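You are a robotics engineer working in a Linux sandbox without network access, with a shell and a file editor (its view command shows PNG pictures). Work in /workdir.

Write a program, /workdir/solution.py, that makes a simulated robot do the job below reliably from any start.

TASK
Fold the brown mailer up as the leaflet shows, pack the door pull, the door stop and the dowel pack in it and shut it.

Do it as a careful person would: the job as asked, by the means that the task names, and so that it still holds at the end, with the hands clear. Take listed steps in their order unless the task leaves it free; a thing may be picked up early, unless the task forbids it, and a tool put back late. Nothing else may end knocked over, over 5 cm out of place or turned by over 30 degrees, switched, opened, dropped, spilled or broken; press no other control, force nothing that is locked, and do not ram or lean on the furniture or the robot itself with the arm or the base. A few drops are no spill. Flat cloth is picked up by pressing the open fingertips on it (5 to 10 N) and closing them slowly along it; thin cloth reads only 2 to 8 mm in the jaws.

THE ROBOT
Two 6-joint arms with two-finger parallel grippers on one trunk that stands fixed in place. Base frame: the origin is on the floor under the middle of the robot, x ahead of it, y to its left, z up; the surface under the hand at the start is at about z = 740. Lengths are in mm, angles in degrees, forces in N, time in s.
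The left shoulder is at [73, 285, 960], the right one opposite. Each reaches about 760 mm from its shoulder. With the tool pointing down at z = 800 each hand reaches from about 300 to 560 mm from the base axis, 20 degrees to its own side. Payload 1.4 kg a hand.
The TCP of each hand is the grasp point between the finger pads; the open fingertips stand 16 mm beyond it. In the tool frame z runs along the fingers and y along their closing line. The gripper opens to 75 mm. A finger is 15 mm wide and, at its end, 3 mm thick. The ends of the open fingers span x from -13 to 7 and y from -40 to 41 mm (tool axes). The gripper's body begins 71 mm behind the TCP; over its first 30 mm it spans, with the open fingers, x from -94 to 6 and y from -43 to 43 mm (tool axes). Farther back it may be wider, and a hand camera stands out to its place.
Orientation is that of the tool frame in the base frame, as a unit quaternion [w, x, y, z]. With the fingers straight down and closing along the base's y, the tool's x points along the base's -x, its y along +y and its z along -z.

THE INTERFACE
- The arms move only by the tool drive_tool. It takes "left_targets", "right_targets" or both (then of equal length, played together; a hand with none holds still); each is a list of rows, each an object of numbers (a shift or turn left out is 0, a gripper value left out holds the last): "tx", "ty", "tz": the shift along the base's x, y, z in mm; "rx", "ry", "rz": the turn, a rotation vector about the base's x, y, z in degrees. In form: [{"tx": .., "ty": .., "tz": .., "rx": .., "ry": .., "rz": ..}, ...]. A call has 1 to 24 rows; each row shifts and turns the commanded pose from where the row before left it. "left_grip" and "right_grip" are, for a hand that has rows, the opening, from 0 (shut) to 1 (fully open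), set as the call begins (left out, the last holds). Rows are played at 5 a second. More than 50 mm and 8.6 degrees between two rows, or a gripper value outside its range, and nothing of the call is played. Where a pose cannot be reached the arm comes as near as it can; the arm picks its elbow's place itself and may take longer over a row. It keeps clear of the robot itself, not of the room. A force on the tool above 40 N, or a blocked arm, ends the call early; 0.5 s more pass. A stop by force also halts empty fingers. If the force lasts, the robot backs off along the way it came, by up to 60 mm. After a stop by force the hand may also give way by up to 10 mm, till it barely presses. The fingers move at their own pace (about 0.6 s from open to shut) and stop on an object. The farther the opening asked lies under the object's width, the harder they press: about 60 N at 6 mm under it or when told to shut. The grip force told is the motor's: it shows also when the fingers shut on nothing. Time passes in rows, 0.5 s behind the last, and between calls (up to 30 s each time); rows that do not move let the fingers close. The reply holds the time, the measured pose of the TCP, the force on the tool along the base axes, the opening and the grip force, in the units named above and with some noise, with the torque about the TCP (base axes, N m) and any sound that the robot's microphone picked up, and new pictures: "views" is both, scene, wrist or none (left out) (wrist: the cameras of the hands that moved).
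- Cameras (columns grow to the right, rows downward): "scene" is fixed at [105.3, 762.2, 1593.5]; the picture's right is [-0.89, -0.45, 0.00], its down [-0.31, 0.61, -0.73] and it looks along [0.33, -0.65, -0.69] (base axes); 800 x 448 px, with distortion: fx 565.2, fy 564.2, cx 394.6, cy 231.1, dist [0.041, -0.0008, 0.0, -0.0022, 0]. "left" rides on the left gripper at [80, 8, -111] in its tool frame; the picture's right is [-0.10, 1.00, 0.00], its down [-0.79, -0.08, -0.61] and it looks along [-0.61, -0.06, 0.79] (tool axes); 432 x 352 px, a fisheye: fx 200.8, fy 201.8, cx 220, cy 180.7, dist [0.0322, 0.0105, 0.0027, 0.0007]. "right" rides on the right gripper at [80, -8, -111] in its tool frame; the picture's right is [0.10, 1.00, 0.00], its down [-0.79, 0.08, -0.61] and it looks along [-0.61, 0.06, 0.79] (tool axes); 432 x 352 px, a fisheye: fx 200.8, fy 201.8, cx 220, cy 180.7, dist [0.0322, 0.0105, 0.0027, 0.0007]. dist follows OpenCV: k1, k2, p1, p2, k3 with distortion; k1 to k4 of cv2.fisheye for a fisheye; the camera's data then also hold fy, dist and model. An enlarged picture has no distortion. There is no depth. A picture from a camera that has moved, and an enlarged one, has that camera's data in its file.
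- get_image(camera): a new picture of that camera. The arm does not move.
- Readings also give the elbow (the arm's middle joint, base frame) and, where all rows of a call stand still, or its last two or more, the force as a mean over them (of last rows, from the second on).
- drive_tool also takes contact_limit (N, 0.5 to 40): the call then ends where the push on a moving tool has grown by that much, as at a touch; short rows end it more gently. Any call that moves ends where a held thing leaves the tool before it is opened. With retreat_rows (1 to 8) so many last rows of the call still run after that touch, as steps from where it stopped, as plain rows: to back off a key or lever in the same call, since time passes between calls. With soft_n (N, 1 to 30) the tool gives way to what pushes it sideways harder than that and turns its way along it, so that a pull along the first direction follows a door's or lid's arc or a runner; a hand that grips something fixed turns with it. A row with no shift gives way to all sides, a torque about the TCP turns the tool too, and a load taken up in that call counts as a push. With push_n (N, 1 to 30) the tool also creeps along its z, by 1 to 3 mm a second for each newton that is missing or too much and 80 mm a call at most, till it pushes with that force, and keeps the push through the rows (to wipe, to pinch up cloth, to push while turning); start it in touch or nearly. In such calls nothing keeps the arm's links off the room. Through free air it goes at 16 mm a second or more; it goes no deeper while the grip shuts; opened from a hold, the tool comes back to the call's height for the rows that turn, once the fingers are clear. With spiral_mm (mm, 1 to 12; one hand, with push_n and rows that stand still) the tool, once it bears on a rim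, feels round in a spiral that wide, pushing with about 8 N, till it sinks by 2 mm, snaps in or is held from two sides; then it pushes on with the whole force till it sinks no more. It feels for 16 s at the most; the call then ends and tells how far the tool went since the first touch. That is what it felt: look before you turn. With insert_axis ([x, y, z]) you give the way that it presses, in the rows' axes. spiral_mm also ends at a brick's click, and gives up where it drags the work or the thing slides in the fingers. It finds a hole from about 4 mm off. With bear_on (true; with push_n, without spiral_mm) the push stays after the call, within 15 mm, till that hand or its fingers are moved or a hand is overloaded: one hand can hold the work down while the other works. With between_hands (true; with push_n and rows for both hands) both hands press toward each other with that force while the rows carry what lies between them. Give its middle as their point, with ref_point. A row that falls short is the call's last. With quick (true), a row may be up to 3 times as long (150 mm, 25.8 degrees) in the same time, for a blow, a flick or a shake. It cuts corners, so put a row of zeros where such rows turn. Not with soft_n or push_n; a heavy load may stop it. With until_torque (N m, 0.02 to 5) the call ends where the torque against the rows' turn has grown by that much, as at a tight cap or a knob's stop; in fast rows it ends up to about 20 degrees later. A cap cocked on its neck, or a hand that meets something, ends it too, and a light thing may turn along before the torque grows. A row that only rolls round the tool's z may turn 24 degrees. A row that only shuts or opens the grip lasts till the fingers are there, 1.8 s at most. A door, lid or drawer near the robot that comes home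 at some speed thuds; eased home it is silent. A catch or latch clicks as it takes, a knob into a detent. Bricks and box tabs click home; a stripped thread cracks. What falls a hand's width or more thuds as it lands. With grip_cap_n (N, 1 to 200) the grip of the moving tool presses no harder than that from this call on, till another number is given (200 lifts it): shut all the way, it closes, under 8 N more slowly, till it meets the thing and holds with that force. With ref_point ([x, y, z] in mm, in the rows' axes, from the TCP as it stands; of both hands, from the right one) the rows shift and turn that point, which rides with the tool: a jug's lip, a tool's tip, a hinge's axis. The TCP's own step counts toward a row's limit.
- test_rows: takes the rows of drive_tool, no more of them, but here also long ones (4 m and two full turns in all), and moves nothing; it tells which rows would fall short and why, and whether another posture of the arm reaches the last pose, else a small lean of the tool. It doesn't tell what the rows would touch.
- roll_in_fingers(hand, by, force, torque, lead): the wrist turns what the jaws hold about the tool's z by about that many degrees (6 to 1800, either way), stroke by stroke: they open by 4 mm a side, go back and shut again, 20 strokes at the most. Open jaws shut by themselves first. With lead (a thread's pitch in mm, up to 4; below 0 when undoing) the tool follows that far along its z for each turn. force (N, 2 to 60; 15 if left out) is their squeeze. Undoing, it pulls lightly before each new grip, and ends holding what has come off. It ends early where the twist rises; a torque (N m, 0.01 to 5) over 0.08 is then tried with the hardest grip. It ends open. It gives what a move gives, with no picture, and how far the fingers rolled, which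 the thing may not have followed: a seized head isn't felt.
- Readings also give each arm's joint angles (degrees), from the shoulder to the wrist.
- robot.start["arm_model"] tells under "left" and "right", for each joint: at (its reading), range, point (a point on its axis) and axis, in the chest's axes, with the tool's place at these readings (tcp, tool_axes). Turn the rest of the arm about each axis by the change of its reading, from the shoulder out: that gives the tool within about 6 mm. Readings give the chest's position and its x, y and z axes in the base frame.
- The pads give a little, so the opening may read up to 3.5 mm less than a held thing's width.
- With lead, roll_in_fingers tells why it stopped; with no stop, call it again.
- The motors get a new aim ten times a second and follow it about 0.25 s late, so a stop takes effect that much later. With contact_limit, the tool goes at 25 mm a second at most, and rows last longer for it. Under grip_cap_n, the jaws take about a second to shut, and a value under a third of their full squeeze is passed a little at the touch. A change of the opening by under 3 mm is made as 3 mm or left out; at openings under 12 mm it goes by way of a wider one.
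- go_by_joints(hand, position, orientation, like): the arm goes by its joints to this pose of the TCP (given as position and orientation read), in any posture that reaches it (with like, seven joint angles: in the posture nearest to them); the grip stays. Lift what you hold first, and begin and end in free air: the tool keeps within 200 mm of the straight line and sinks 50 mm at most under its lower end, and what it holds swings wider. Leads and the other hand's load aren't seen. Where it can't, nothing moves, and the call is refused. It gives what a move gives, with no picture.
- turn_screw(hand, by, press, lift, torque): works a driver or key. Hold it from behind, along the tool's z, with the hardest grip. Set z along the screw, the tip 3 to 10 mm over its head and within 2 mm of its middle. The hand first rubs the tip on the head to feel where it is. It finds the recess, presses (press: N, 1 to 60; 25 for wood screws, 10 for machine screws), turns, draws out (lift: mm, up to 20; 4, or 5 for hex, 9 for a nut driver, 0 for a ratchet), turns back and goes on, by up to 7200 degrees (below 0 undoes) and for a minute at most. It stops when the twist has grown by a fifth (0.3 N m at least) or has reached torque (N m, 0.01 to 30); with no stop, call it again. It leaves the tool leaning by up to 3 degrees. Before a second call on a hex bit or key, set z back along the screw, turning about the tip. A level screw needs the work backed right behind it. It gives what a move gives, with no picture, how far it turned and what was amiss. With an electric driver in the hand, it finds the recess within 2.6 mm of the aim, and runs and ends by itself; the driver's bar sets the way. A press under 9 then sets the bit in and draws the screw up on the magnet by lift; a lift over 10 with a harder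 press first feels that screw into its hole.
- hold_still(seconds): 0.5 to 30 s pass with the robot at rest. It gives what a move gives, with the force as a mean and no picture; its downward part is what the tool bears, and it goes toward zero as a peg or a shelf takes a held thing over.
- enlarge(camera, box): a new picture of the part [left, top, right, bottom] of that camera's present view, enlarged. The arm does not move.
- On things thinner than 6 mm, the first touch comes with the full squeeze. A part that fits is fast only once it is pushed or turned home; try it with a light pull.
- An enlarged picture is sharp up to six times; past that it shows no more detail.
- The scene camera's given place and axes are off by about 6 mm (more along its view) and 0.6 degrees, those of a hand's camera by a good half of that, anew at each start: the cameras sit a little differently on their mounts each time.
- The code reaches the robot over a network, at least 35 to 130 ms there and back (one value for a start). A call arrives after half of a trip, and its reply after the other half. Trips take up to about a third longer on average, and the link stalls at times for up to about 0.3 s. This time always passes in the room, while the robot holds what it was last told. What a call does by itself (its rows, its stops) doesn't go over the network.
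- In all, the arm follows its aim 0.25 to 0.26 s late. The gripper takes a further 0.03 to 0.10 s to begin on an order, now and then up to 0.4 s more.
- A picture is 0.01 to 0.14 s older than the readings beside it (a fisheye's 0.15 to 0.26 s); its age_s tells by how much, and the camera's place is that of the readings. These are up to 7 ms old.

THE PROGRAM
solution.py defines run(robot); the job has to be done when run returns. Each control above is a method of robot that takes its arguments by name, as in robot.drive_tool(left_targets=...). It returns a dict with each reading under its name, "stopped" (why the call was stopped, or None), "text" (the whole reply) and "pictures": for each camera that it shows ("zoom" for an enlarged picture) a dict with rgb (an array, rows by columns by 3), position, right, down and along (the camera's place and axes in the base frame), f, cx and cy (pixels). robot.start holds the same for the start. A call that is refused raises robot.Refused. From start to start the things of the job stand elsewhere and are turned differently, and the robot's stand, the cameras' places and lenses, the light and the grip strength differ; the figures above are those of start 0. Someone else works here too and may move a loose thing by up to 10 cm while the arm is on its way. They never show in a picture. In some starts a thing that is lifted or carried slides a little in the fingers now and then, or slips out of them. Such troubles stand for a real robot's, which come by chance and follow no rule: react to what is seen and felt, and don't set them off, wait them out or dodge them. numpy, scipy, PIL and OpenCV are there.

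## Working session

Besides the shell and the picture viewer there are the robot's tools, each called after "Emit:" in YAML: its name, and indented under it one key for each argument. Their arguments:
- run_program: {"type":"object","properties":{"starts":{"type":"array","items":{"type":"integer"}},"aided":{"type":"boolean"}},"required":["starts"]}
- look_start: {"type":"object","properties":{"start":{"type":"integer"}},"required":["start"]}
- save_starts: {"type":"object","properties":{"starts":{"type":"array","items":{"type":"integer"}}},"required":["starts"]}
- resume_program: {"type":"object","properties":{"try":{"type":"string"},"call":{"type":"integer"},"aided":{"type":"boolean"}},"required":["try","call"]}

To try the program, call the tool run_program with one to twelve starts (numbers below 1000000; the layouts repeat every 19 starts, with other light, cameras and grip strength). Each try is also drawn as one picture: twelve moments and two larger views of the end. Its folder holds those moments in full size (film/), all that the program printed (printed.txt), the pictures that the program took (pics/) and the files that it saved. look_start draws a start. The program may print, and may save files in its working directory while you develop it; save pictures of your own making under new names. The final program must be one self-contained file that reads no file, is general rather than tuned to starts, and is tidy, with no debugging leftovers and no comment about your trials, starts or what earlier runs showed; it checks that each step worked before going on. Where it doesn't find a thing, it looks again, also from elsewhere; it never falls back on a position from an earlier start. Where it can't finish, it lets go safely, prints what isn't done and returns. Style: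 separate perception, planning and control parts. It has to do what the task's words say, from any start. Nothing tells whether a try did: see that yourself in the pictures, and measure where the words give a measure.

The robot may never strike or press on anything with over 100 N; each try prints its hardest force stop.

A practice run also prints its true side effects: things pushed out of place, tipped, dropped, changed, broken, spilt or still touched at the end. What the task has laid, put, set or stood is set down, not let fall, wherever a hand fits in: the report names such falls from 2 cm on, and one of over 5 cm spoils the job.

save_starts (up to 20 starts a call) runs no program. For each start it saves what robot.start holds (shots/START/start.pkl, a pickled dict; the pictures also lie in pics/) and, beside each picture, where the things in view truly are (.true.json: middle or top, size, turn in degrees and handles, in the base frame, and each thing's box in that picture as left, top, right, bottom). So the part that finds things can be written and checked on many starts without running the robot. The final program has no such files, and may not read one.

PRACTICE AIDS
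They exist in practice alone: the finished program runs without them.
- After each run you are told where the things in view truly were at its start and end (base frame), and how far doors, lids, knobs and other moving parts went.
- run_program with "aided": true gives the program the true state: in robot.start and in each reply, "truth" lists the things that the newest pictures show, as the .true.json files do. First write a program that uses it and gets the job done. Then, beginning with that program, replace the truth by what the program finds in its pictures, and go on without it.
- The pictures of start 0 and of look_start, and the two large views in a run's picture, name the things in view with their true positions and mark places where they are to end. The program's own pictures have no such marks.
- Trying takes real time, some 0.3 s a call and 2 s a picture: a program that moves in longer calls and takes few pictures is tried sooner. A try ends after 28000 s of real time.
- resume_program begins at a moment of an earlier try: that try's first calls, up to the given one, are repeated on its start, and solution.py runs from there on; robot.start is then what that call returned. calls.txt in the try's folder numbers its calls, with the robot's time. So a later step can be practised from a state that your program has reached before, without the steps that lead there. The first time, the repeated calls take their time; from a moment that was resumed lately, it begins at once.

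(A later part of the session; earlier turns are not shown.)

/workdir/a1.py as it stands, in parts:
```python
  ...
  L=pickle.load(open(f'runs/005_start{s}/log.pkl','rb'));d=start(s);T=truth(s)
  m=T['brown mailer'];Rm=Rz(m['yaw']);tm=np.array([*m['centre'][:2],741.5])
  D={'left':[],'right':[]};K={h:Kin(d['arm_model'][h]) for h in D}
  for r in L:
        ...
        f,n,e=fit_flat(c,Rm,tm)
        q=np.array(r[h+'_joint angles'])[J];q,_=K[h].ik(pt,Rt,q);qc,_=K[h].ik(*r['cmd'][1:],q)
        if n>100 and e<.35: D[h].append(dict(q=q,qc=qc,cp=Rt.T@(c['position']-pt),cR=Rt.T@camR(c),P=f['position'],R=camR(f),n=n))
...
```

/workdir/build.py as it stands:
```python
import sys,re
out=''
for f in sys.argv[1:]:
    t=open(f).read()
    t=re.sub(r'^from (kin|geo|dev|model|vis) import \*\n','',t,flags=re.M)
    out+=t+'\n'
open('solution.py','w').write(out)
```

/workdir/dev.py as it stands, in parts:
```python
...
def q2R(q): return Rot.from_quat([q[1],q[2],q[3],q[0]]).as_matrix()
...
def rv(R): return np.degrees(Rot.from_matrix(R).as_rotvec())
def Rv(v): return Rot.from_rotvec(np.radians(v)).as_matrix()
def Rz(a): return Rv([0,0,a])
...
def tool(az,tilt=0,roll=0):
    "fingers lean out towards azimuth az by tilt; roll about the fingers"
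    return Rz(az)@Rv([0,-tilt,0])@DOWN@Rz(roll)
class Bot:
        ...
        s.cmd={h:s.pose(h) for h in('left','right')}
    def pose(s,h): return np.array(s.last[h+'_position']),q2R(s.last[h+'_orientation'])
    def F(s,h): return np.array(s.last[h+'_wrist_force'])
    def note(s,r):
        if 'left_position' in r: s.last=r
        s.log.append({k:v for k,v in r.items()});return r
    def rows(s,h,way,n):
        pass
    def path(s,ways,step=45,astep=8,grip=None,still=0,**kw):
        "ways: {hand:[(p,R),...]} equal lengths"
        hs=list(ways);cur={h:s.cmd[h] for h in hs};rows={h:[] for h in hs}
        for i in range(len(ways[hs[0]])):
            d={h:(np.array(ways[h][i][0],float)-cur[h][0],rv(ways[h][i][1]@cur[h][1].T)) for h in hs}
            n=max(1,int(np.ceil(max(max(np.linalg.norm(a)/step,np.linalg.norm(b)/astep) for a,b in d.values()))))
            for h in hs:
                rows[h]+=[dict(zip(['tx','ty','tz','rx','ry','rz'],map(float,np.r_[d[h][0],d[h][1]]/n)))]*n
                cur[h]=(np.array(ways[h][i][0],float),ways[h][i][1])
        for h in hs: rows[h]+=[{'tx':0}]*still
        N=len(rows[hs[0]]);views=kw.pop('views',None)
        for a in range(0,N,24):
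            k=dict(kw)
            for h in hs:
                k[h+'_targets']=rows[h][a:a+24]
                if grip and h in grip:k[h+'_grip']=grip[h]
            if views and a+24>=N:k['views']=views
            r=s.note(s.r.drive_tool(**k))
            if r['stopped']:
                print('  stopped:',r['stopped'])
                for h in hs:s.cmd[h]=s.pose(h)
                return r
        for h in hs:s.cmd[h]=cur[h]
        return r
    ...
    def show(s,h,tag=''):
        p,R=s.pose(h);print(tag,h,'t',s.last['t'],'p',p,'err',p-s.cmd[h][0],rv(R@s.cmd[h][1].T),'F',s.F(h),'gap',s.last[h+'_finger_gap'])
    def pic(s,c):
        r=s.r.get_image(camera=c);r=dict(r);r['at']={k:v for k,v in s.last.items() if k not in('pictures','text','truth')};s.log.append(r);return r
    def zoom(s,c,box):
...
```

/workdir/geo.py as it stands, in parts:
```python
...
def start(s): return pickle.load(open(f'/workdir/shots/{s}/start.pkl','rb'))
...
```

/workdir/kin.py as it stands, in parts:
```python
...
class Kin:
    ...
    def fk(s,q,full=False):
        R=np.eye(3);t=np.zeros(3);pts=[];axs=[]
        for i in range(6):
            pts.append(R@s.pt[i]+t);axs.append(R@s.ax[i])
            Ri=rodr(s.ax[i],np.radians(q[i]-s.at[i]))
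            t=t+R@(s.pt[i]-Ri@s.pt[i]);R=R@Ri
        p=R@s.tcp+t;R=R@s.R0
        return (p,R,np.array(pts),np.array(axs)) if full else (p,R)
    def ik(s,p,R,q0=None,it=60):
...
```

```bash
cd /workdir; cat > ctl.py <<'E'
from dev import *
from model import *
from geo import *
_dbg=[]
def say(*a):
    with open('dbg.txt','a') as f: print(*a,file=f)
KP=np.array([80,80,80,10,10,10.])
TIP=16.
class Arm:
    def __init__(s,h,start):
        s.h=h;s.k=Kin(start['arm_model'][h]) if 'arm_model' in start else None
        s.off=np.zeros(6);s.fr=np.array([.3,1.15,.9,.9,.7,.65]);s.bias=np.array([0,0,-.4,.05,0,0])
        s.read(start);s.qc=s.q.copy();s.qd=s.q.copy();s.dir=np.zeros(6);s.ext=s.q.copy();s.trim=np.zeros(6)
        s.plan=(*s.tip(),np.zeros(3))
    def read(s,r):
        s.q,_=s.k.ik(np.array(r[s.h+'_position']),q2R(r[s.h+'_orientation']),np.array(r[s.h+'_joint angles'])[J],3)
        s.F=np.array(r.get(s.h+'_mean force',r[s.h+'_wrist_force']));s.gap=r[s.h+'_finger_gap']
    def tip(s,q=None):
        p,R=s.k.fk((s.q if q is None else q)+s.off);return p+TIP*R[:,2],R
    def command(s,tip,R,F):
        k=s.k;rng=k.rng;k.rng=rng+s.off[:,None]
        qt,e=k.ik(tip-TIP*R[:,2],R,s.qd+s.off);k.rng=rng
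        if e>2: say('   IK miss',s.h,round(e,1),tip,qt)
        s.qd=qt-s.off
        d=s.qd-s.ext
        flip=(d*s.dir<=0)&(np.abs(d)>.15)
        s.dir=np.where(flip,np.sign(d),s.dir);s.ext=np.where(d*s.dir>0,s.qd,s.ext)
        p,_,pts,axs=k.fk(qt,True)
        tau=np.cross(axs,tip-pts)@F/1000
        return np.clip(s.qd+s.bias+s.fr*s.dir+s.trim+np.degrees(tau/KP),rng[:,0]+.3,rng[:,1]-.3)
    def line(s,tip=None,R=None,F=None,v=120,w=35,n=1):
        p0,R0,F0=s.plan;tip=p0 if tip is None else np.array(tip,float);R=R0 if R is None else R;F=F0 if F is None else np.array(F,float)
        r=rv(R@R0.T);n=int(max(n,np.ceil(np.linalg.norm(tip-p0)/v*5),np.ceil(np.linalg.norm(r)/w*5)))
        s.plan=(tip,R,F)
        return [(p0+(tip-p0)*f,Rv(r*f)@R0,F0+(F-F0)*f) for f in np.arange(1,n+1)/n]
class Hands:
    def __init__(s,robot):
        s.r=robot;s.a={h:Arm(h,robot.start) for h in('left','right')};s.log=[];s.calls=0
    def note(s,r):
        s.calls+=1
        if 'left_position' in r:
            for a in s.a.values():a.read(r)
            s.t=r['t']
        if r.get('pictures'): s.log.append(dict(r,q={h:a.q for h,a in s.a.items()},call=s.calls))
        if 'sound' in r['text'] or 'click' in r['text']: say('   SOUND',[l for l in r['text'].split('\n') if 'sound' in l or 'click' in l])
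        return r
    def play(s,grip={},still=0,views=None,**tr):
        qs={}
        for h,t in tr.items(): qs[h]=[s.a[h].command(*x) for x in t] or [s.a[h].qc]
        return s.send(qs,grip,still,views)
    def send(s,qs,grip={},still=0,views=None,**kw):
        n=max(len(q) for q in qs.values())+still;rows={h:[] for h in qs}
        for i in range(n):
            d={}
            for h,q in qs.items():
                a=s.a[h];p0,R0=a.k.fk(a.qc);a.qc=q[min(i,len(q)-1)];p1,R1=a.k.fk(a.qc);d[h]=np.r_[p1-p0,rv(R1@R0.T)]
            m=max(1,int(np.ceil(max(max(np.linalg.norm(x[:3])/48,np.linalg.norm(x[3:])/8.4) for x in d.values()))))
            for h in qs: rows[h]+=[dict(zip(['tx','ty','tz','rx','ry','rz'],map(float,d[h]/m)))]*m
        N=len(next(iter(rows.values())))
        for i in range(0,N,24):
            k={h+'_targets':rows[h][i:i+24] for h in rows};k.update({h+'_grip':g for h,g in grip.items()});k.update(kw)
            if views and i+24>=N:k['views']=views
            r=s.note(s.r.drive_tool(**k))
            if r['stopped'] or 'short' in r['text']: say('   STOP',r['stopped'],r['text'].split('\n')[-1])
        return r
    def show(s,h,tag=''):
        a=s.a[h];p,R=a.tip();say(f'[{s.calls}]',tag,h,'tip',p,'err',p-a.plan[0],rv(R@a.plan[1].T),'dq',(a.q-a.qd).round(1),'F',a.F,'gap',a.gap)
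    def settle(s,h,tol=1.5,n=3):
        a=s.a[h]
        for i in range(n):
            if np.linalg.norm(a.tip()[0]-a.plan[0])<tol:break
            e=a.qd-a.q;move=np.abs(e)>.1;same=e*a.dir>0
            qc=np.where(move,np.where(same,a.qc+e,a.qc+e+2*a.fr*np.sign(e)*np.where(a.dir==0,.5,1)),a.qc)
            a.dir=np.where(move,np.sign(e),a.dir);a.ext=a.qd.copy()
            s.send({h:[qc]},still=1)
    def look(s,c='scene',tag='',box=None):
        r=s.note(s.r.get_image(camera=c) if box is None else s.r.enlarge(camera=c,box=box))
        s.truth(r,tag);return r
    def truth(s,r,tag=''):
        T=r.get('truth',[]);short=lambda n:n.replace('brown mailer ','').replace('left ','L').replace('right ','R').replace(' wall','').replace(' ','')
        say(f'[{s.calls}]',tag,'TRUTH',[(t['centre'],t['yaw'],t['tilt']) for t in T if t['name']=='brown mailer'],' '.join(f"{short(t['name'])}={t['now']:.0f}" for t in T if 'now' in t))
    def save(s,**k):
        pickle.dump(s.log,open('log.pkl','wb'))
    def mark(s,name,**k):
        pickle.dump((s.a,s.calls,k),open(f'state_{name}.pkl','wb'));say('MARK',name,'call',s.calls)
def resume(robot,path):
    H=Hands.__new__(Hands);H.r=robot;H.log=[];H.a,H.calls,k=pickle.load(open(path,'rb'));return H,k
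E
cat > e5.py <<'E'
from ctl import *
def run(robot):
    H=Hands(robot);L,R=H.a['left'],H.a['right']
    L.off=np.array([-1.66,0.2,0.18,0.35,-0.7,2.98]);R.off=np.array([1.4,-0.74,1.37,-3.8,0.63,-2.19])
    for a in(L,R):a.plan=(*a.tip(),np.zeros(3))
    Rm=Rz(-99+.66);tm=Rz(.66)@np.array([377-400,8,740.])+[404.3,3.7,0]
    M=lambda u,v,z=0:tm+Rm@[u,v,z]
    H.play(left=L.line(M(-80,10,80),tool(-30,10,0)),right=R.line([280,-250,850],tool(20,0,0)),grip={'left':0,'right':0},still=1)
    H.show('left');H.show('right');H.settle('left');H.show('left')
    H.play(left=L.line(M(-80,10,10),v=60),still=1);H.show('left');H.settle('left');H.show('left')
    H.play(left=L.line(M(-80,10,3),v=20)+L.line(F=[0,0,-15],n=3),still=2);H.show('left','press')
    Rt=tool(-9,10,0)
    H.play(right=R.line(M(60,-150,60),Rt),still=1);H.show('right');H.settle('right');H.show('right')
    H.play(right=R.line(M(60,-150,8),v=50),still=1);H.show('right');H.settle('right');H.show('right')
    H.play(right=R.line(M(60,-150,0),v=20)+R.line(F=[0,0,-2],n=2),still=2);H.show('right','table')
    H.play(right=R.line(M(60,-140,0),v=15)+R.line(F=Rm@[0,3,-1],n=2),still=2);H.show('right','edge')
    H.look('right');H.look('scene')
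    H.mark('edge')
    for a in range(5,61,5):
        t=np.radians(a);d=np.array([0,-np.cos(t),np.sin(t)])
        H.play(right=R.line(M(60,-64-5,0)+Rm@d*72,F=Rm@d*-3,n=2),still=1);H.show('right',a)
        if a%15==0:H.look('right')
    H.play(right=R.line(R.plan[0]+Rm@[0,-30,0],F=[0,0,0]),still=3);H.look('right','released');H.look('scene')
    H.save()
E
python3 build.py kin.py geo.py dev.py model.py ctl.py e5.py; sed -i 's/(kin|geo|dev|model|vis)/(kin|geo|dev|model|vis|ctl)/' build.py; python3 build.py kin.py geo.py dev.py model.py ctl.py e5.py
```

```text
(no output)
```

Emit:
run_program:
  starts: [7]
  aided: true

```text
start 7: the program crashed; ended at 18 s after 13 calls; force stops 0; side effects: fittings is still touched; picture: runs/007_start7/film.png
truly, at the start (base frame, mm): brown mailer middle [377.0, 8.0, 741.0], turned -99.0 degrees; door pull middle [326.0, 421.0, 748.0], turned 169.0 degrees; brown mailer inside top [381.0, 7.0, 743.0], turned -99.0 degrees; door stop middle [426.0, -435.0, 748.0], turned 173.0 degrees; dowel pack middle [592.0, -265.0, 748.0], turned -109.0 degrees; brown mailer front wall middle [278.0, 25.0, 741.0], turned to 0.0 degrees (shut 90.0, open 0.0); brown mailer left front ear middle [301.0, 156.0, 741.0], turned to -0.0 degrees (shut 90.0, open 0.0); brown mailer right front ear middle [257.0, -108.0, 741.0], turned to -0.0 degrees (shut 90.0, open 0.0); brown mailer right wall top middle [346.0, -174.0, 741.0], turned to 0.0 degrees (shut 90.0, open 0.0); brown mailer right outer wall middle [353.0, -135.0, 741.0], turned to 0.0 degrees (shut 90.0, open 0.0); brown mailer right inner wall middle [340.0, -213.0, 741.0], turned to 0.0 degrees (shut 90.0, open 0.0); brown mailer left outer wall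 middle [401.0, 151.0, 741.0], turned to 0.0 degrees (shut 90.0, open 0.0); brown mailer right back ear middle [453.0, -140.0, 741.0], turned to 0.0 degrees (shut 90.0, open 0.0); brown mailer left wall top middle [407.0, 190.0, 741.0], turned to 0.0 degrees (shut 90.0, open 0.0); brown mailer left inner wall middle [414.0, 229.0, 741.0], turned to 0.0 degrees (shut 90.0, open 0.0); brown mailer back wall middle [476.0, -8.0, 741.0], turned to -0.0 degrees (shut 90.0, open 0.0)
truly, at the end (base frame, mm): brown mailer middle [377.0, 8.0, 741.0], turned -99.0 degrees; door pull middle [326.0, 421.0, 748.0], turned 169.0 degrees; brown mailer inside top [381.0, 7.0, 743.0], turned -99.0 degrees; door stop middle [426.0, -435.0, 748.0], turned 173.0 degrees; dowel pack middle [592.0, -265.0, 748.0], turned -109.0 degrees; brown mailer left outer wall middle [401.0, 151.0, 741.0], turned to 0.0 degrees (shut 90.0, open 0.0); brown mailer front wall middle [278.0, 25.0, 741.0], turned to 0.0 degrees (shut 90.0, open 0.0); brown mailer right front ear middle [257.0, -108.0, 742.0], turned to -0.0 degrees (shut 90.0, open 0.0); brown mailer left wall top middle [407.0, 190.0, 741.0], turned to -0.0 degrees (shut 90.0, open 0.0); brown mailer left back ear middle [497.0, 124.0, 741.0], turned to 0.0 degrees (shut 90.0, open 0.0); brown mailer left front ear middle [301.0, 156.0, 741.0], turned to 0.0 degrees (shut 90.0, open 0.0); brown mailer back wall middle [476.0, -8.0, 741.0], turned to 0.0 degrees (shut 90.0, open 0.0); brown mailer left inner wall middle [414.0, 229.0, 741.0], turned to -0.0 degrees (shut 90.0, open 0.0); brown mailer right outer wall middle [353.0, -135.0, 741.0], turned to -0.0 degrees (shut 90.0, open 0.0); brown mailer right wall top middle [346.0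, -174.0, 741.0], turned to 0.0 degrees (shut 90.0, open 0.0); brown mailer left lid wing middle [595.0, 98.0, 741.0], turned to 0.0 degrees (shut 90.0, open 0.0)
truly, parts that move: brown mailer front wall turns from 90 (shut) to 0 (open) degrees: 0 at the start, 0 to 0 on the way, 0 at the end; brown mailer left front ear turns from 90 (shut) to 0 (open) degrees: -0 at the start, -0 to -0 on the way, 0 at the end; brown mailer right front ear turns from 90 (shut) to 0 (open) degrees: -0 at the start, -0 to -0 on the way, -0 at the end; brown mailer right wall top turns from 90 (shut) to 0 (open) degrees: 0 at the start, 0 to 0 on the way, 0 at the end; brown mailer right outer wall turns from 90 (shut) to 0 (open) degrees: 0 at the start, 0 to 0 on the way, -0 at the end; brown mailer right inner wall turns from 90 (shut) to 0 (open) degrees: 0 at the start, 0 to 0 on the way, -0 at the end; brown mailer left outer wall turns from 90 (shut) to 0 (open) degrees: 0 at the start, 0 to 0 on the way, 0 at the end; brown mailer right back ear turns from 90 (shut) to 0 (open) degrees: 0 at the start, 0 to 0 on the way, 0 at the end
Traceback (most recent call last):
  File "solution.py", line 272, in run
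    H.mark('edge')
    ~~~~~~^^^^^^^^
  File "solution.py", line 252, in mark
    pickle.dump((s.a,s.calls,k),open(f'state_{name}.pkl','wb'));say('MARK',name,'call',s.calls)
    ~~~~~~~~~~~^^^^^^^^^^^^^^^^^^^^^^^^^^^^^^^^^^^^^^^^^^^^^^^^
_pickle.PicklingError: Can't pickle <class '<run_path>.Arm'>: import of module '<run_path>' failed
```

```bash
cd /workdir; python3 - <<'E'
t=open('ctl.py').read()
t=t.replace("pickle.dump((s.a,s.calls,k),","pickle.dump(({h:{n:v for n,v in a.__dict__.items() if n!='k'} for h,a in s.a.items()},s.model,s.calls,k),")
t=t.replace("s.r=robot;s.a={h:Arm","s.r=robot;s.model=robot.start['arm_model'];s.a={h:Arm")
t=t.replace("H.a,H.calls,k=pickle.load(open(path,'rb'));return H,k","""A,H.model,H.calls,k=pickle.load(open(path,'rb'));H.a={}
    for h in A: a=H.a[h]=Arm.__new__(Arm);a.__dict__.update(A[h]);a.k=Kin(H.model[h])
    return H,k""")
open('ctl.py','w').write(t)
E
python3 build.py kin.py geo.py dev.py model.py ctl.py e5.py
```

```text
(no output)
```

Emit:
run_program:
  starts: [7]
  aided: true

```text
start 7: the program ran to its end; ended at 37 s after 34 calls; force stops 0; side effects: fittings is still touched; picture: runs/008_start7/film.png
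truly, at the start (base frame, mm): brown mailer middle [377.0, 8.0, 741.0], turned -99.0 degrees; door pull middle [326.0, 421.0, 748.0], turned 169.0 degrees; brown mailer inside top [381.0, 7.0, 743.0], turned -99.0 degrees; door stop middle [426.0, -435.0, 748.0], turned 173.0 degrees; dowel pack middle [592.0, -265.0, 748.0], turned -109.0 degrees; brown mailer front wall middle [278.0, 25.0, 741.0], turned to 0.0 degrees (shut 90.0, open 0.0); brown mailer left front ear middle [301.0, 156.0, 741.0], turned to -0.0 degrees (shut 90.0, open 0.0); brown mailer right front ear middle [257.0, -108.0, 741.0], turned to -0.0 degrees (shut 90.0, open 0.0); brown mailer right wall top middle [346.0, -174.0, 741.0], turned to 0.0 degrees (shut 90.0, open 0.0); brown mailer right outer wall middle [353.0, -135.0, 741.0], turned to 0.0 degrees (shut 90.0, open 0.0); brown mailer right inner wall middle [340.0, -213.0, 741.0], turned to 0.0 degrees (shut 90.0, open 0.0); brown mailer left outer wall middle [401.0, 151.0, 741.0], turned to 0.0 degrees (shut 90.0, open 0.0); brown mailer right back ear middle [453.0, -140.0, 741.0], turned to 0.0 degrees (shut 90.0, open 0.0); brown mailer left wall top middle [407.0, 190.0, 741.0], turned to 0.0 degrees (shut 90.0, open 0.0); brown mailer left inner wall middle [414.0, 229.0, 741.0], turned to 0.0 degrees (shut 90.0, open 0.0); brown mailer back wall middle [476.0, -8.0, 741.0], turned to -0.0 degrees (shut 90.0, open 0.0)
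truly, at the end (base frame, mm): brown mailer middle [377.0, 8.0, 741.0], turned -99.0 degrees; door pull middle [326.0, 421.0, 748.0], turned 169.0 degrees; brown mailer inside top [381.0, 7.0, 743.0], turned -99.0 degrees; door stop middle [426.0, -435.0, 748.0], turned 173.0 degrees; dowel pack middle [592.0, -265.0, 748.0], turned -109.0 degrees; brown mailer left outer wall middle [401.0, 151.0, 741.0], turned to 0.0 degrees (shut 90.0, open 0.0); brown mailer left wall top middle [407.0, 190.0, 741.0], turned to -0.0 degrees (shut 90.0, open 0.0); brown mailer left back ear middle [497.0, 124.0, 741.0], turned to 0.0 degrees (shut 90.0, open 0.0); brown mailer left front ear middle [301.0, 156.0, 741.0], turned to 0.0 degrees (shut 90.0, open 0.0); brown mailer back wall middle [476.0, -8.0, 741.0], turned to 0.0 degrees (shut 90.0, open 0.0); brown mailer front wall middle [278.0, 25.0, 741.0], turned to 0.0 degrees (shut 90.0, open 0.0); brown mailer left inner wall middle [414.0, 229.0, 741.0], turned to -0.0 degrees (shut 90.0, open 0.0); brown mailer right front ear middle [257.0, -108.0, 742.0], turned to -0.0 degrees (shut 90.0, open 0.0); brown mailer right outer wall middle [353.0, -135.0, 741.0], turned to -0.0 degrees (shut 90.0, open 0.0); brown mailer left lid wing middle [595.0, 98.0, 741.0], turned to 0.0 degrees (shut 90.0, open 0.0); brown mailer lid middle [574.0, -25.0, 741.0], turned to -0.0 degrees (shut 90.0, open 0.0)
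truly, parts that move: brown mailer front wall turns from 90 (shut) to 0 (open) degrees: 0 at the start, 0 to 0 on the way, 0 at the end; brown mailer left front ear turns from 90 (shut) to 0 (open) degrees: -0 at the start, -0 to -0 on the way, 0 at the end; brown mailer right front ear turns from 90 (shut) to 0 (open) degrees: -0 at the start, -0 to -0 on the way, -0 at the end; brown mailer right wall top turns from 90 (shut) to 0 (open) degrees: 0 at the start, 0 to 0 on the way, 0 at the end; brown mailer right outer wall turns from 90 (shut) to 0 (open) degrees: 0 at the start, 0 to 0 on the way, -0 at the end; brown mailer right inner wall turns from 90 (shut) to 0 (open) degrees: 0 at the start, 0 to 0 on the way, -0 at the end; brown mailer left outer wall turns from 90 (shut) to 0 (open) degrees: 0 at the start, 0 to 0 on the way, 0 at the end; brown mailer right back ear turns from 90 (shut) to 0 (open) degrees: 0 at the start, 0 to 0 on the way, 0 at the end
```

```bash
cd /workdir; cat $(ls -d runs/* | tail -1)/dbg.txt
```

```text
[1]  left tip [403.2  88.4 820.9] err [ 0.5 -0.7  0.9] [0.1 0.1 0.4] dq [ 0.   0.2 -0.6  0.5  0.1  0.4] F [-2.1  0.6  0.2] gap 0.0
[1]  right tip [ 281.1 -249.8  848.1] err [ 1.1  0.2 -1.9] [-0.3 -0.  -0.2] dq [ 0.1  0.5 -0.  -0.4  0.3  0.3] F [0.4 0.3 1.5] gap 0.0
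[1]  left tip [403.2  88.4 820.9] err [ 0.5 -0.7  0.9] [0.1 0.1 0.4] dq [ 0.   0.2 -0.6  0.5  0.1  0.4] F [-2.1  0.6  0.2] gap 0.0
[2]  left tip [403.   88.  751.1] err [ 0.3 -1.1  1.1] [-0.1  0.2 -0.2] dq [ 0.   0.1 -0.5  0.5 -0.2 -0.1] F [-0.1 -0.8  1.8] gap 0.0
[5]  left tip [401.2  90.8 747.3] err [-1.6  1.7 -2.7] [ 0.2 -0.  -0.2] dq [-0.   0.   0.7 -0.7  0.1 -0.3] F [ 2.3 -1.5 -1.2] gap 0.0
[6] press left tip [399.9  91.1 740.6] err [-2.8  2.  -2.4] [ 0.5  0.2 -0.2] dq [ 0.1  0.1  0.5 -0.1  0.3 -0.2] F [-0.7 -0.3 16.2] gap 0.0
[7]  right tip [225.4 -25.5 800.2] err [1.3 0.6 0.2] [-0.2 -0.2  0.3] dq [ 0.   0.2 -0.4  0.2  0.2 -0.3] F [-2.2 -3.1  0.1] gap 0.0
[7]  right tip [225.4 -25.5 800.2] err [1.3 0.6 0.2] [-0.2 -0.2  0.3] dq [ 0.   0.2 -0.4  0.2  0.2 -0.3] F [-2.2 -3.1  0.1] gap 0.0
   STOP None chest axes: [[1.0, 0.0, 0.0003], [0.0, 1.0, 0.0001], [-0.0003, -0.0001, 1.0]]
[8]  right tip [225.2 -26.3 760.3] err [ 1.1 -0.2 12.3] [-0.2 -0.3 -0.1] dq [ 0.  -1.9 -0.8  2.8  0.4  0.1] F [0.6 0.3 0.8] gap 0.0
   STOP None chest axes: [[1.0, 0.0, 0.0003], [0.0, 1.0, 0.0001], [-0.0003, -0.0001, 1.0]]
   STOP None chest axes: [[1.0, 0.0, 0.0003], [0.0, 1.0, 0.0001], [-0.0003, -0.0001, 1.0]]
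   STOP None chest axes: [[1.0, 0.0, 0.0003], [0.0, 1.0, 0.0001], [-0.0003, -0.0001, 1.0]]
[11]  right tip [225.4 -25.7 758.4] err [ 1.3  0.4 10.4] [-0.2 -0.3 -0.1] dq [ 0.1 -1.5 -0.9  2.4  0.4  0.2] F [0.4 0.  0.9] gap 0.0
[12] table right tip [224.8 -30.9 768.6] err [ 0.7 -4.7 28.6] [-2.3  0.3 -0.2] dq [-0.  -3.6 -3.   8.8  1.   0.2] F [-0.   0.1 -0.8] gap 0.0
[13] edge right tip [252.7 -27.7 778.3] err [18.7 -0.1 38.3] [-2.2 -3.2 -2.1] dq [-0.5 -4.2 -5.   9.5  4.   1.4] F [-1.2 -1.2 -0.5] gap 0.0
[14]  TRUTH [([377.0, 8.0, 741.0], -99.0, 0)] Louter=0 front=0 Rfrontear=-0 Lwalltop=-0 Lbackear=0 Lfrontear=0 back=0 Linner=-0 Router=-0 Rwalltop=0 Llidwing=0
[15]  TRUTH [([377.0, 8.0, 741.0], -99.0, 0)] Louter=0 front=0 Rfrontear=-0 Lwalltop=-0 Lbackear=0 Lfrontear=0 back=0 Linner=-0 Router=-0 Rwalltop=0 Llidwing=0
MARK edge call 15
[16] 5 right tip [260.9 -17.6 792.3] err [27.6  9.9 46.1] [-0.2 -4.9 -2.3] dq [-0.6 -4.8 -6.2  8.5  4.2  1.3] F [-0.6 -0.4 -0.5] gap 0.0
[17] 10 right tip [260.  -19.1 797.6] err [25.9  8.5 45.1] [-0.3 -4.8 -2.3] dq [-0.6 -4.7 -5.9  8.4  4.2  1.4] F [-0.7 -0.5 -1.4] gap 0.0
[18] 15 right tip [260.  -20.  803.5] err [24.6  7.9 44.9] [-0.4 -4.7 -2.3] dq [-0.4 -4.6 -6.   8.4  4.3  1.6] F [-2.   0.4 -1.5] gap 0.0
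[19]  TRUTH [([377.0, 8.0, 741.0], -99.0, 0)] Louter=0 front=0 Lwalltop=-0 Lbackear=0 Rfrontear=-0 Lfrontear=0 back=0 Linner=-0 Router=-0 Llidwing=0 Rwalltop=0
[20] 20 right tip [261.6 -20.3 808.7] err [24.3  7.8 44. ] [-0.4 -4.6 -2.4] dq [-0.4 -4.2 -6.1  8.3  4.2  1.7] F [-0.6 -0.8 -1.5] gap 0.0
[21] 25 right tip [262.2 -20.3 814.2] err [22.6  8.1 43.8] [-0.9 -4.4 -2.6] dq [-0.1 -3.6 -6.9  9.1  4.3  2.2] F [-0.4  0.2 -1.7] gap 0.0
[22] 30 right tip [265.9 -22.5 818.7] err [23.4  6.4 42.7] [-1.  -4.4 -2.3] dq [-0.3 -3.4 -6.7  8.7  4.3  1.6] F [-0.4  0.1 -1.5] gap 0.0
[23]  TRUTH [([377.0, 8.0, 741.0], -99.0, 0)] Louter=0 Lwalltop=-0 front=0 Lbackear=0 Lfrontear=0 back=0 Rfrontear=-0 Linner=-0 Router=-0 Llidwing=0 Rwalltop=0
[24] 35 right tip [267.3 -24.2 824.2] err [21.4  5.1 42.9] [-0.9 -4.4 -2.1] dq [-0.2 -3.7 -6.2  8.3  4.2  1.6] F [-0.2 -0.4 -1.6] gap 0.0
[25] 40 right tip [270.7 -25.2 828.3] err [21.   4.7 42. ] [-1.3 -4.3 -2.3] dq [-0.  -3.2 -6.7  8.7  4.4  1.9] F [-1.  1. -2.] gap 0.0
[26] 45 right tip [274.1 -27.3 832.6] err [20.2  3.2 41.7] [-1.4 -4.2 -2.4] dq [-0.1 -3.1 -6.6  8.7  4.4  2. ] F [-0.8 -0.7 -1.3] gap 0.0
[27]  TRUTH [([377.0, 8.0, 741.0], -99.0, 0)] Louter=0 Lwalltop=-0 Lbackear=0 Lfrontear=0 front=0 back=0 Rfrontear=-0 Linner=-0 Router=-0 Llidwing=0 Rwalltop=0
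[28] 50 right tip [278.6 -27.3 837.9] err [20.2  3.9 42.7] [-1.4 -4.  -2.2] dq [-0.1 -2.9 -7.   8.9  4.2  1.7] F [-1.   0.2 -1.2] gap 0.0
[29] 55 right tip [281.8 -28.1 841.3] err [18.4  3.8 42.4] [-1.4 -3.8 -2.3] dq [ 0.1 -2.9 -6.9  8.9  4.   2. ] F [-0.7  0.3 -0.8] gap 0.0
[30] 60 right tip [285.7 -29.7 844.5] err [17.   3.  42.1] [-1.3 -3.5 -2. ] dq [ 0.  -2.9 -6.7  8.7  3.7  1.7] F [-1.3  0.3 -1.4] gap 0.0
[31]  TRUTH [([377.0, 8.0, 741.0], -99.0, 0)] Louter=0 Lwalltop=-0 Lbackear=0 Lfrontear=0 back=0 front=0 Linner=-0 Rfrontear=-0 Router=-0 Llidwing=0 Rwalltop=0
[33] released TRUTH [([377.0, 8.0, 741.0], -99.0, 0)] Louter=0 Lwalltop=-0 Lbackear=0 Lfrontear=0 back=0 front=0 Linner=-0 Rfrontear=-0 Router=-0 Llidwing=0 lid=-0
[34]  TRUTH [([377.0, 8.0, 741.0], -99.0, 0)] Louter=0 Lwalltop=-0 Lbackear=0 Lfrontear=0 back=0 front=0 Linner=-0 Rfrontear=-0 Router=-0 Llidwing=0 lid=-0
```

```bash
cd /workdir; cat > e6.py <<'E'
from ctl import *
def run(robot):
    H=Hands(robot);L,R=H.a['left'],H.a['right']
    H.play(left=L.line([250,450,900],tool(20)),right=R.line([380,-100,800],tool(20,0,0)),grip={'left':0,'right':0},still=1)
    def test(h,tip,Rt,show=False):
        a=H.a[h];p0,R0=a.k.fk(a.qc);p1=np.array(tip)-16*Rt[:,2]
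        r=robot.test_rows(**{h+'_targets':[dict(zip(['tx','ty','tz','rx','ry','rz'],map(float,np.r_[p1-p0,rv(Rt@R0.T)])))]})
        if show:say(r)
        return r['text']
    say(test('right',[350,-100,800],tool(20),1))
    for z in(740,780,820,860):
        for Rt,n in((tool(0),'cam back'),(tool(90),'cam right')):
            H.play(right=R.line([380,-100,max(z,770)],Rt))
            say(z,n,test('right',[100,-100,z],Rt))
    H.play(right=R.line([380,-100,800],tool(0)))
    H.play(left=L.line([380,100,800],tool(0)))
    say(test('right',[380,100,800],tool(0)))
    H.play(right=R.line([380,-100,800],tool(90)),left=L.line([380,100,800],tool(-90)))
    say(test('right',[380,100,800],tool(90)))
    for i in range(8):
        r=H.play(right=R.line(R.plan[0]+[0,10,0]),still=1);H.show('right');say([l for l in r['text'].split('\n') if not l.startswith(('left_','right_','chest','t:'))])
E
python3 build.py kin.py geo.py dev.py model.py ctl.py e6.py
```

```text
(no output)
```

Emit:
run_program:
  starts: [7]
  aided: true

```text
start 7: the program ran to its end; ended at 46 s after 31 calls; force stops 0; side effects: none; picture: runs/009_start7/film.png
truly, at the start (base frame, mm): brown mailer middle [377.0, 8.0, 741.0], turned -99.0 degrees; door pull middle [326.0, 421.0, 748.0], turned 169.0 degrees; brown mailer inside top [381.0, 7.0, 743.0], turned -99.0 degrees; door stop middle [426.0, -435.0, 748.0], turned 173.0 degrees; dowel pack middle [592.0, -265.0, 748.0], turned -109.0 degrees; brown mailer front wall middle [278.0, 25.0, 741.0], turned to 0.0 degrees (shut 90.0, open 0.0); brown mailer left front ear middle [301.0, 156.0, 741.0], turned to -0.0 degrees (shut 90.0, open 0.0); brown mailer right front ear middle [257.0, -108.0, 741.0], turned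 to -0.0 degrees (shut 90.0, open 0.0); brown mailer right wall top middle [346.0, -174.0, 741.0], turned to 0.0 degrees (shut 90.0, open 0.0); brown mailer right outer wall middle [353.0, -135.0, 741.0], turned to 0.0 degrees (shut 90.0, open 0.0); brown mailer right inner wall middle [340.0, -213.0, 741.0], turned to 0.0 degrees (shut 90.0, open 0.0); brown mailer left outer wall middle [401.0, 151.0, 741.0], turned to 0.0 degrees (shut 90.0, open 0.0); brown mailer right back ear middle [453.0, -140.0, 741.0], turned to 0.0 degrees (shut 90.0, open 0.0); brown mailer left wall top middle [407.0, 190.0, 741.0], turned to 0.0 degrees (shut 90.0, open 0.0); brown mailer left inner wall middle [414.0, 229.0, 741.0], turned to 0.0 degrees (shut 90.0, open 0.0); brown mailer back wall middle [476.0, -8.0, 741.0], turned to -0.0 degrees (shut 90.0, open 0.0)
truly, at the end (base frame, mm): brown mailer middle [377.0, 8.0, 741.0], turned -99.0 degrees; door pull middle [326.0, 421.0, 748.0], turned 169.0 degrees; brown mailer inside top [381.0, 7.0, 743.0], turned -99.0 degrees; door stop middle [426.0, -435.0, 748.0], turned 173.0 degrees; dowel pack middle [592.0, -265.0, 748.0], turned -109.0 degrees; brown mailer right outer wall middle [353.0, -135.0, 741.0], turned to 0.0 degrees (shut 90.0, open 0.0); brown mailer left outer wall middle [401.0, 151.0, 741.0], turned to 0.0 degrees (shut 90.0, open 0.0); brown mailer right back ear middle [453.0, -140.0, 741.0], turned to 0.0 degrees (shut 90.0, open 0.0); brown mailer right wall top middle [346.0, -174.0, 741.0], turned to 0.0 degrees (shut 90.0, open 0.0); brown mailer left wall top middle [407.0, 190.0, 741.0], turned to 0.0 degrees (shut 90.0, open 0.0); brown mailer left front ear middle [301.0, 156.0, 741.0],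 turned to -0.0 degrees (shut 90.0, open 0.0); brown mailer left back ear middle [497.0, 124.0, 741.0], turned to 0.0 degrees (shut 90.0, open 0.0); brown mailer right inner wall middle [340.0, -213.0, 741.0], turned to 0.0 degrees (shut 90.0, open 0.0); brown mailer right front ear middle [257.0, -108.0, 741.0], turned to -0.0 degrees (shut 90.0, open 0.0); brown mailer back wall middle [476.0, -8.0, 741.0], turned to -0.0 degrees (shut 90.0, open 0.0); brown mailer front wall middle [278.0, 25.0, 741.0], turned to 0.0 degrees (shut 90.0, open 0.0)
truly, parts that move: brown mailer front wall turns from 90 (shut) to 0 (open) degrees: 0 at the start, 0 to 0 on the way, 0 at the end; brown mailer left front ear turns from 90 (shut) to 0 (open) degrees: -0 at the start, -0 to -0 on the way, -0 at the end; brown mailer right front ear turns from 90 (shut) to 0 (open) degrees: -0 at the start, -0 to -0 on the way, -0 at the end; brown mailer right wall top turns from 90 (shut) to 0 (open) degrees: 0 at the start, 0 to 0 on the way, 0 at the end; brown mailer right outer wall turns from 90 (shut) to 0 (open) degrees: 0 at the start, 0 to 0 on the way, 0 at the end; brown mailer right inner wall turns from 90 (shut) to 0 (open) degrees: 0 at the start, 0 to 0 on the way, 0 at the end; brown mailer left outer wall turns from 90 (shut) to 0 (open) degrees: 0 at the start, 0 to 0 on the way, 0 at the end; brown mailer right back ear turns from 90 (shut) to 0 (open) degrees: 0 at the start, 0 to 0 on the way, 0 at the end
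```

```bash
cd /workdir; cat $(ls -d runs/* | tail -1)/dbg.txt
```

```text
{'stopped': None, 'text': 'every row is in reach', 'every row is in reach': '', 'truth': [{'name': 'brown mailer', 'centre': [377.0, 8.0, 741.0], 'size': [216.0, 128.0, 3.0], 'yaw': -99.0, 'tilt': 0, 'foot_top_z': [740.0, 743.0]}, {'name': 'door pull', 'centre': [326.0, 421.0, 748.0], 'size': [130.0, 34.0, 16.0], 'yaw': 169.0, 'tilt': 0, 'foot_top_z': [740.0, 756.0]}, {'name': 'brown mailer inside', 'top': [381.0, 7.0, 743.0], 'size': [172.0, 101.0], 'yaw': -99.0}, {'name': 'door stop', 'centre': [426.0, -435.0, 748.0], 'size': [110.0, 30.0, 17.0], 'yaw': 173.0, 'tilt': 0, 'foot_top_z': [740.0, 757.0]}, {'name': 'dowel pack', 'centre': [592.0, -265.0, 748.0], 'size': [80.0, 45.0, 16.0], 'yaw': -109.0, 'tilt': 0, 'foot_top_z': [740.0, 756.0]}, {'name': 'brown mailer right outer wall', 'centre': [353.0, -135.0, 741.0], 'moves': 'turns', 'axis': [-0.99, 0.16, 0.0], 'pivot': [359.0, -99.0, 741.0], 'now': 0.0, 'shut_open': [90.0, 0.0]}, {'name': 'brown mailer right back ear', 'centre': [453.0, -140.0, 741.0], 'handles': [[445.0, -162.0, 741.0]], 'moves': 'turns', 'axis': [-0.99, 0.16, 0.0], 'pivot': [460.0, -112.0, 741.0], 'now': 0.0, 'shut_open': [90.0, 0.0]}, {'name': 'brown mailer right wall top', 'centre': [346.0, -174.0, 741.0], 'moves': 'turns', 'axis': [-0.99, 0.16, 0.0], 'pivot': [347.0, -171.0, 741.0], 'now': 0.0, 'shut_open': [90.0, 0.0]}, {'name': 'brown mailer right inner wall', 'centre': [340.0, -213.0, 741.0], 'handles': [[335.0, -241.0, 741.0]], 'moves': 'turns', 'axis': [-0.99, 0.16, 0.0], 'pivot': [346.0, -177.0, 741.0], 'now': 0.0, 'shut_open': [90.0, 0.0]}, {'name': 'brown mailer right front ear', 'centre': [257.0, -108.0, 741.0], 'handles': [[257.0, -131.0, 741.0]], 'moves': 'turns',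 'axis': [-0.99, 0.16, 0.0], 'pivot': [260.0, -79.0, 741.0], 'now': -0.0, 'shut_open': [90.0, 0.0]}, {'name': 'brown mailer back wall', 'centre': [476.0, -8.0, 741.0], 'moves': 'turns', 'axis': [-0.16, -0.99, 0.0], 'pivot': [440.0, -2.0, 741.0], 'now': -0.0, 'shut_open': [90.0, 0.0]}, {'name': 'brown mailer front wall', 'centre': [278.0, 25.0, 741.0], 'moves': 'turns', 'axis': [0.16, 0.99, 0.0], 'pivot': [314.0, 19.0, 741.0], 'now': 0.0, 'shut_open': [90.0, 0.0]}, {'name': 'brown mailer right lid wing', 'centre': [554.0, -148.0, 741.0], 'handles': [[561.0, -178.0, 741.0]], 'moves': 'turns', 'axis': [-0.99, 0.16, 0.0], 'pivot': [556.0, -120.0, 741.0], 'now': 0.0, 'shut_open': [90.0, 0.0]}, {'name': 'brown mailer lid', 'centre': [574.0, -25.0, 741.0], 'moves': 'turns', 'axis': [-0.16, -0.99, 0.0], 'pivot': [512.0, -14.0, 741.0], 'now': -0.0, 'shut_open': [90.0, 0.0]}, {'name': 'brown mailer left outer wall', 'centre': [401.0, 151.0, 741.0], 'moves': 'turns', 'axis': [0.99, -0.16, 0.0], 'pivot': [395.0, 115.0, 741.0], 'now': 0.0, 'shut_open': [90.0, 0.0]}, {'name': 'brown mailer left back ear', 'centre': [497.0, 124.0, 741.0], 'handles': [[497.0, 147.0, 741.0]], 'moves': 'turns', 'axis': [0.99, -0.16, 0.0], 'pivot': [494.0, 95.0, 741.0], 'now': 0.0, 'shut_open': [90.0, 0.0]}], 'pictures': {}}
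every row is in reach
740 cam back right hand would fall short: row 1 (row 1: the arm would meet the robot's body; short by 69.0 mm and 0.0 degrees; no clear posture reaches the last pose from here)
740 cam right right hand would fall short: row 1 (row 1: the arm would meet the robot's body; short by 110.0 mm and 1.0 degrees; no clear posture reaches the last pose from here)
780 cam back right hand would fall short: row 1 (row 1: the arm would meet the robot's body; short by 69.0 mm and 0.0 degrees; no clear posture reaches the last pose from here)
780 cam right right hand would fall short: row 1 (row 1: the arm would meet the robot's body; short by 87.0 mm and 0.0 degrees; no clear posture reaches the last pose from here)
820 cam back right hand would fall short: row 1 (row 1: the arm would meet the robot's body; short by 69.0 mm and 0.0 degrees; no clear posture reaches the last pose from here)
820 cam right right hand would fall short: row 1 (row 1: the arm would meet the robot's body; short by 73.0 mm and 0.0 degrees; no clear posture reaches the last pose from here)
860 cam back right hand would fall short: row 1 (row 1: the arm would meet the robot's body; short by 19.0 mm and 0.0 degrees; another posture of the arm reaches the last pose)
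860 cam right right hand would fall short: row 1 (row 1: the arm would meet the robot's body; short by 9.0 mm and 0.0 degrees; another posture of the arm reaches the last pose)
right hand would fall short: row 1 (row 1: the arm would meet the other arm; short by 151.0 mm and 1.0 degrees; no clear posture reaches the last pose from here)
   STOP None chest axes: [[1.0, 0.0, 0.0], [0.0, 1.0, 0.0], [0.0, 0.0, 1.0]]
right hand would fall short: row 1 (row 1: the arm would meet the other arm; short by 198.0 mm and 1.0 degrees; no clear posture reaches the last pose from here)
   STOP None chest axes: [[1.0, 0.0, 0.0], [0.0, 1.0, 0.0], [0.0, 0.0, 1.0]]
[13]  right tip [ 382.8 -102.5  802.5] err [  2.8 -12.5   2.5] [ -0.5  -0.2 -58.8] dq [-6.9  2.9 -5.6  3.   0.4 51.9] F [-2.  -0.5  0.2] gap 0.0
['right hand out of reach, approached as far as the arm can: row 1 (row 1: the arm would meet the other arm; short by 12.0 mm and 3.0 degrees)', "right joints allow a turn about the tool's z of: [120.0, 0.0]"]
   STOP None chest axes: [[1.0, 0.0, 0.0], [0.0, 1.0, 0.0], [0.0, 0.0, 1.0]]
[14]  right tip [ 382.9 -102.4  802.5] err [  2.9 -22.4   2.5] [ -0.5  -0.2 -58.8] dq [-7.9  1.7 -3.5  2.1  0.4 50.9] F [-1.2 -0.5  0.3] gap 0.0
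['right hand out of reach, approached as far as the arm can: row 1 (row 1: the arm would meet the other arm; short by 10.0 mm and 0.0 degrees)', "right joints allow a turn about the tool's z of: [120.0, 0.0]"]
   STOP None chest axes: [[1.0, 0.0, 0.0], [0.0, 1.0, 0.0], [0.0, 0.0, 1.0]]
[15]  right tip [ 382.9 -102.4  802.5] err [  2.9 -32.4   2.5] [ -0.5  -0.2 -58.7] dq [-9.   0.4 -1.2  1.2  0.4 49.7] F [-2.4 -2.1  0.3] gap 0.0
['right hand out of reach, approached as far as the arm can: row 1 (row 1: the arm would meet the other arm; short by 10.0 mm and 0.0 degrees)', "right joints allow a turn about the tool's z of: [120.0, 0.0]"]
   STOP None chest axes: [[1.0, 0.0, 0.0], [0.0, 1.0, 0.0], [0.0, 0.0, 1.0]]
[16]  right tip [ 382.9 -102.3  802.5] err [  2.9 -42.3   2.5] [ -0.4  -0.3 -58.7] dq [-10.   -1.1   1.3  -0.    0.4  48.7] F [-1.6 -1.  -0.1] gap 0.0
['right hand out of reach, approached as far as the arm can: row 1 (row 1: the arm would meet the other arm; short by 11.0 mm and 0.0 degrees)', "right joints allow a turn about the tool's z of: [120.0, 0.0]"]
   STOP None chest axes: [[1.0, 0.0, 0.0], [0.0, 1.0, 0.0], [0.0, 0.0, 1.0]]
[17]  right tip [ 382.9 -102.3  802.5] err [  2.9 -52.3   2.5] [ -0.4  -0.3 -58.7] dq [-10.9  -2.5   3.9  -1.1   0.4  47.7] F [-2.3 -1.6 -0.1] gap 0.0
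['right hand out of reach, approached as far as the arm can: row 1 (row 1: the arm would meet the other arm; short by 10.0 mm and 0.0 degrees)', "right joints allow a turn about the tool's z of: [120.0, 0.0]"]
   STOP None chest axes: [[1.0, 0.0, 0.0], [0.0, 1.0, 0.0], [0.0, 0.0, 1.0]]
[18]  right tip [ 382.9 -102.2  802.5] err [  2.9 -62.2   2.5] [ -0.4  -0.3 -58.7] dq [-11.9  -4.    6.5  -2.3   0.4  46.8] F [-1.6 -2.3  0.1] gap 0.0
['right hand out of reach, approached as far as the arm can: row 1 (row 1: the arm would meet the other arm; short by 10.0 mm and 0.0 degrees)', "right joints allow a turn about the tool's z of: [120.0, 0.0]"]
   STOP None chest axes: [[1.0, 0.0, 0.0], [0.0, 1.0, 0.0], [0.0, 0.0, 1.0]]
[19]  right tip [ 382.9 -102.1  802.5] err [  2.9 -72.1   2.5] [ -0.4  -0.3 -58.7] dq [-12.8  -5.5   9.3  -3.5   0.4  45.9] F [-1.3 -0.7 -0.3] gap 0.0
['right hand out of reach, approached as far as the arm can: row 1 (row 1: the arm would meet the other arm; short by 10.0 mm and 0.0 degrees)', "right joints allow a turn about the tool's z of: [120.0, 0.0]"]
   STOP None chest axes: [[1.0, 0.0, 0.0], [0.0, 1.0, 0.0], [0.0, 0.0, 1.0]]
[20]  right tip [ 383.  -102.1  802.5] err [  3.  -82.1   2.5] [ -0.4  -0.3 -58.7] dq [-13.7  -7.2  12.2  -4.8   0.4  45. ] F [-1.6 -0.9  0.6] gap 0.0
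['right hand out of reach, approached as far as the arm can: row 1 (row 1: the arm would meet the other arm; short by 10.0 mm and 0.0 degrees)', "right joints allow a turn about the tool's z of: [120.0, 0.0]"]
```

```bash
cd /workdir
sed -i "s/say('   STOP',r\['stopped'\],r\['text'\].split('\\\\n')\[-1\])/say('   STOP',r['stopped'],[l for l in r['text'].split('\\\\n') if 'short' in l])/" ctl.py; grep -n "STOP" ctl.py
cat > e5.py <<'E'
from ctl import *
def setup(robot):
    H=Hands(robot);L,R=H.a['left'],H.a['right']
    L.off=np.array([1.87,-1.02,1.91,-4.39,0.62,-1.12]);R.off=np.array([-0.69,0.76,-0.63,1.84,1.88,1.15])
    for a in(L,R):a.plan=(*a.tip(),np.zeros(3))
    return H,L,R
Rm=Rz(-76-1.98);tm=Rz(-1.98)@np.array([28,-50,740.])+[403.06,-7.33,0]
M=lambda u,v,z=0:tm+Rm@[u,v,z]
def run(robot):
    H,L,R=setup(robot)
    H.play(left=L.line(M(-85,-10,80),tool(-60,20,0)),right=R.line([280,-250,850],tool(20,0,0)),grip={'left':0,'right':0},still=1)
    H.play(left=L.line(M(-85,-10,3),v=60)+L.line(F=[0,0,-15],n=3),still=2);H.show('left','press')
    Rt=tool(12,10,0)
    H.play(right=R.line(M(80,-152,60),Rt)+R.line(M(80,-152,8),v=50),still=1);H.show('right')
    H.play(right=R.line(M(80,-152,0),v=20)+R.line(F=[0,0,-2],n=2),still=2);H.show('right','table')
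    H.play(right=R.line(M(80,-142,0),v=15)+R.line(F=Rm@[0,3,-1],n=2),still=2);H.show('right','edge')
    H.look('right')
    H.mark('edge')
    for a in range(5,61,5):
        t=np.radians(a);d=np.array([0,-np.cos(t),np.sin(t)])
        H.play(right=R.line(M(80,-64-5,0)+Rm@d*72,F=Rm@d*-3,n=2),still=1);H.show('right',a)
        if a%15==0:H.look('right')
    H.play(right=R.line(R.plan[0]+Rm@[0,-30,0],F=[0,0,0]),still=3);H.look('right','released');H.look('scene')
    H.save()
E
python3 build.py kin.py geo.py dev.py model.py ctl.py e5.py
```

```text
64:            if r['stopped'] or 'short' in r['text']: say('   STOP',r['stopped'],[l for l in r['text'].split('\n') if 'short' in l])
```

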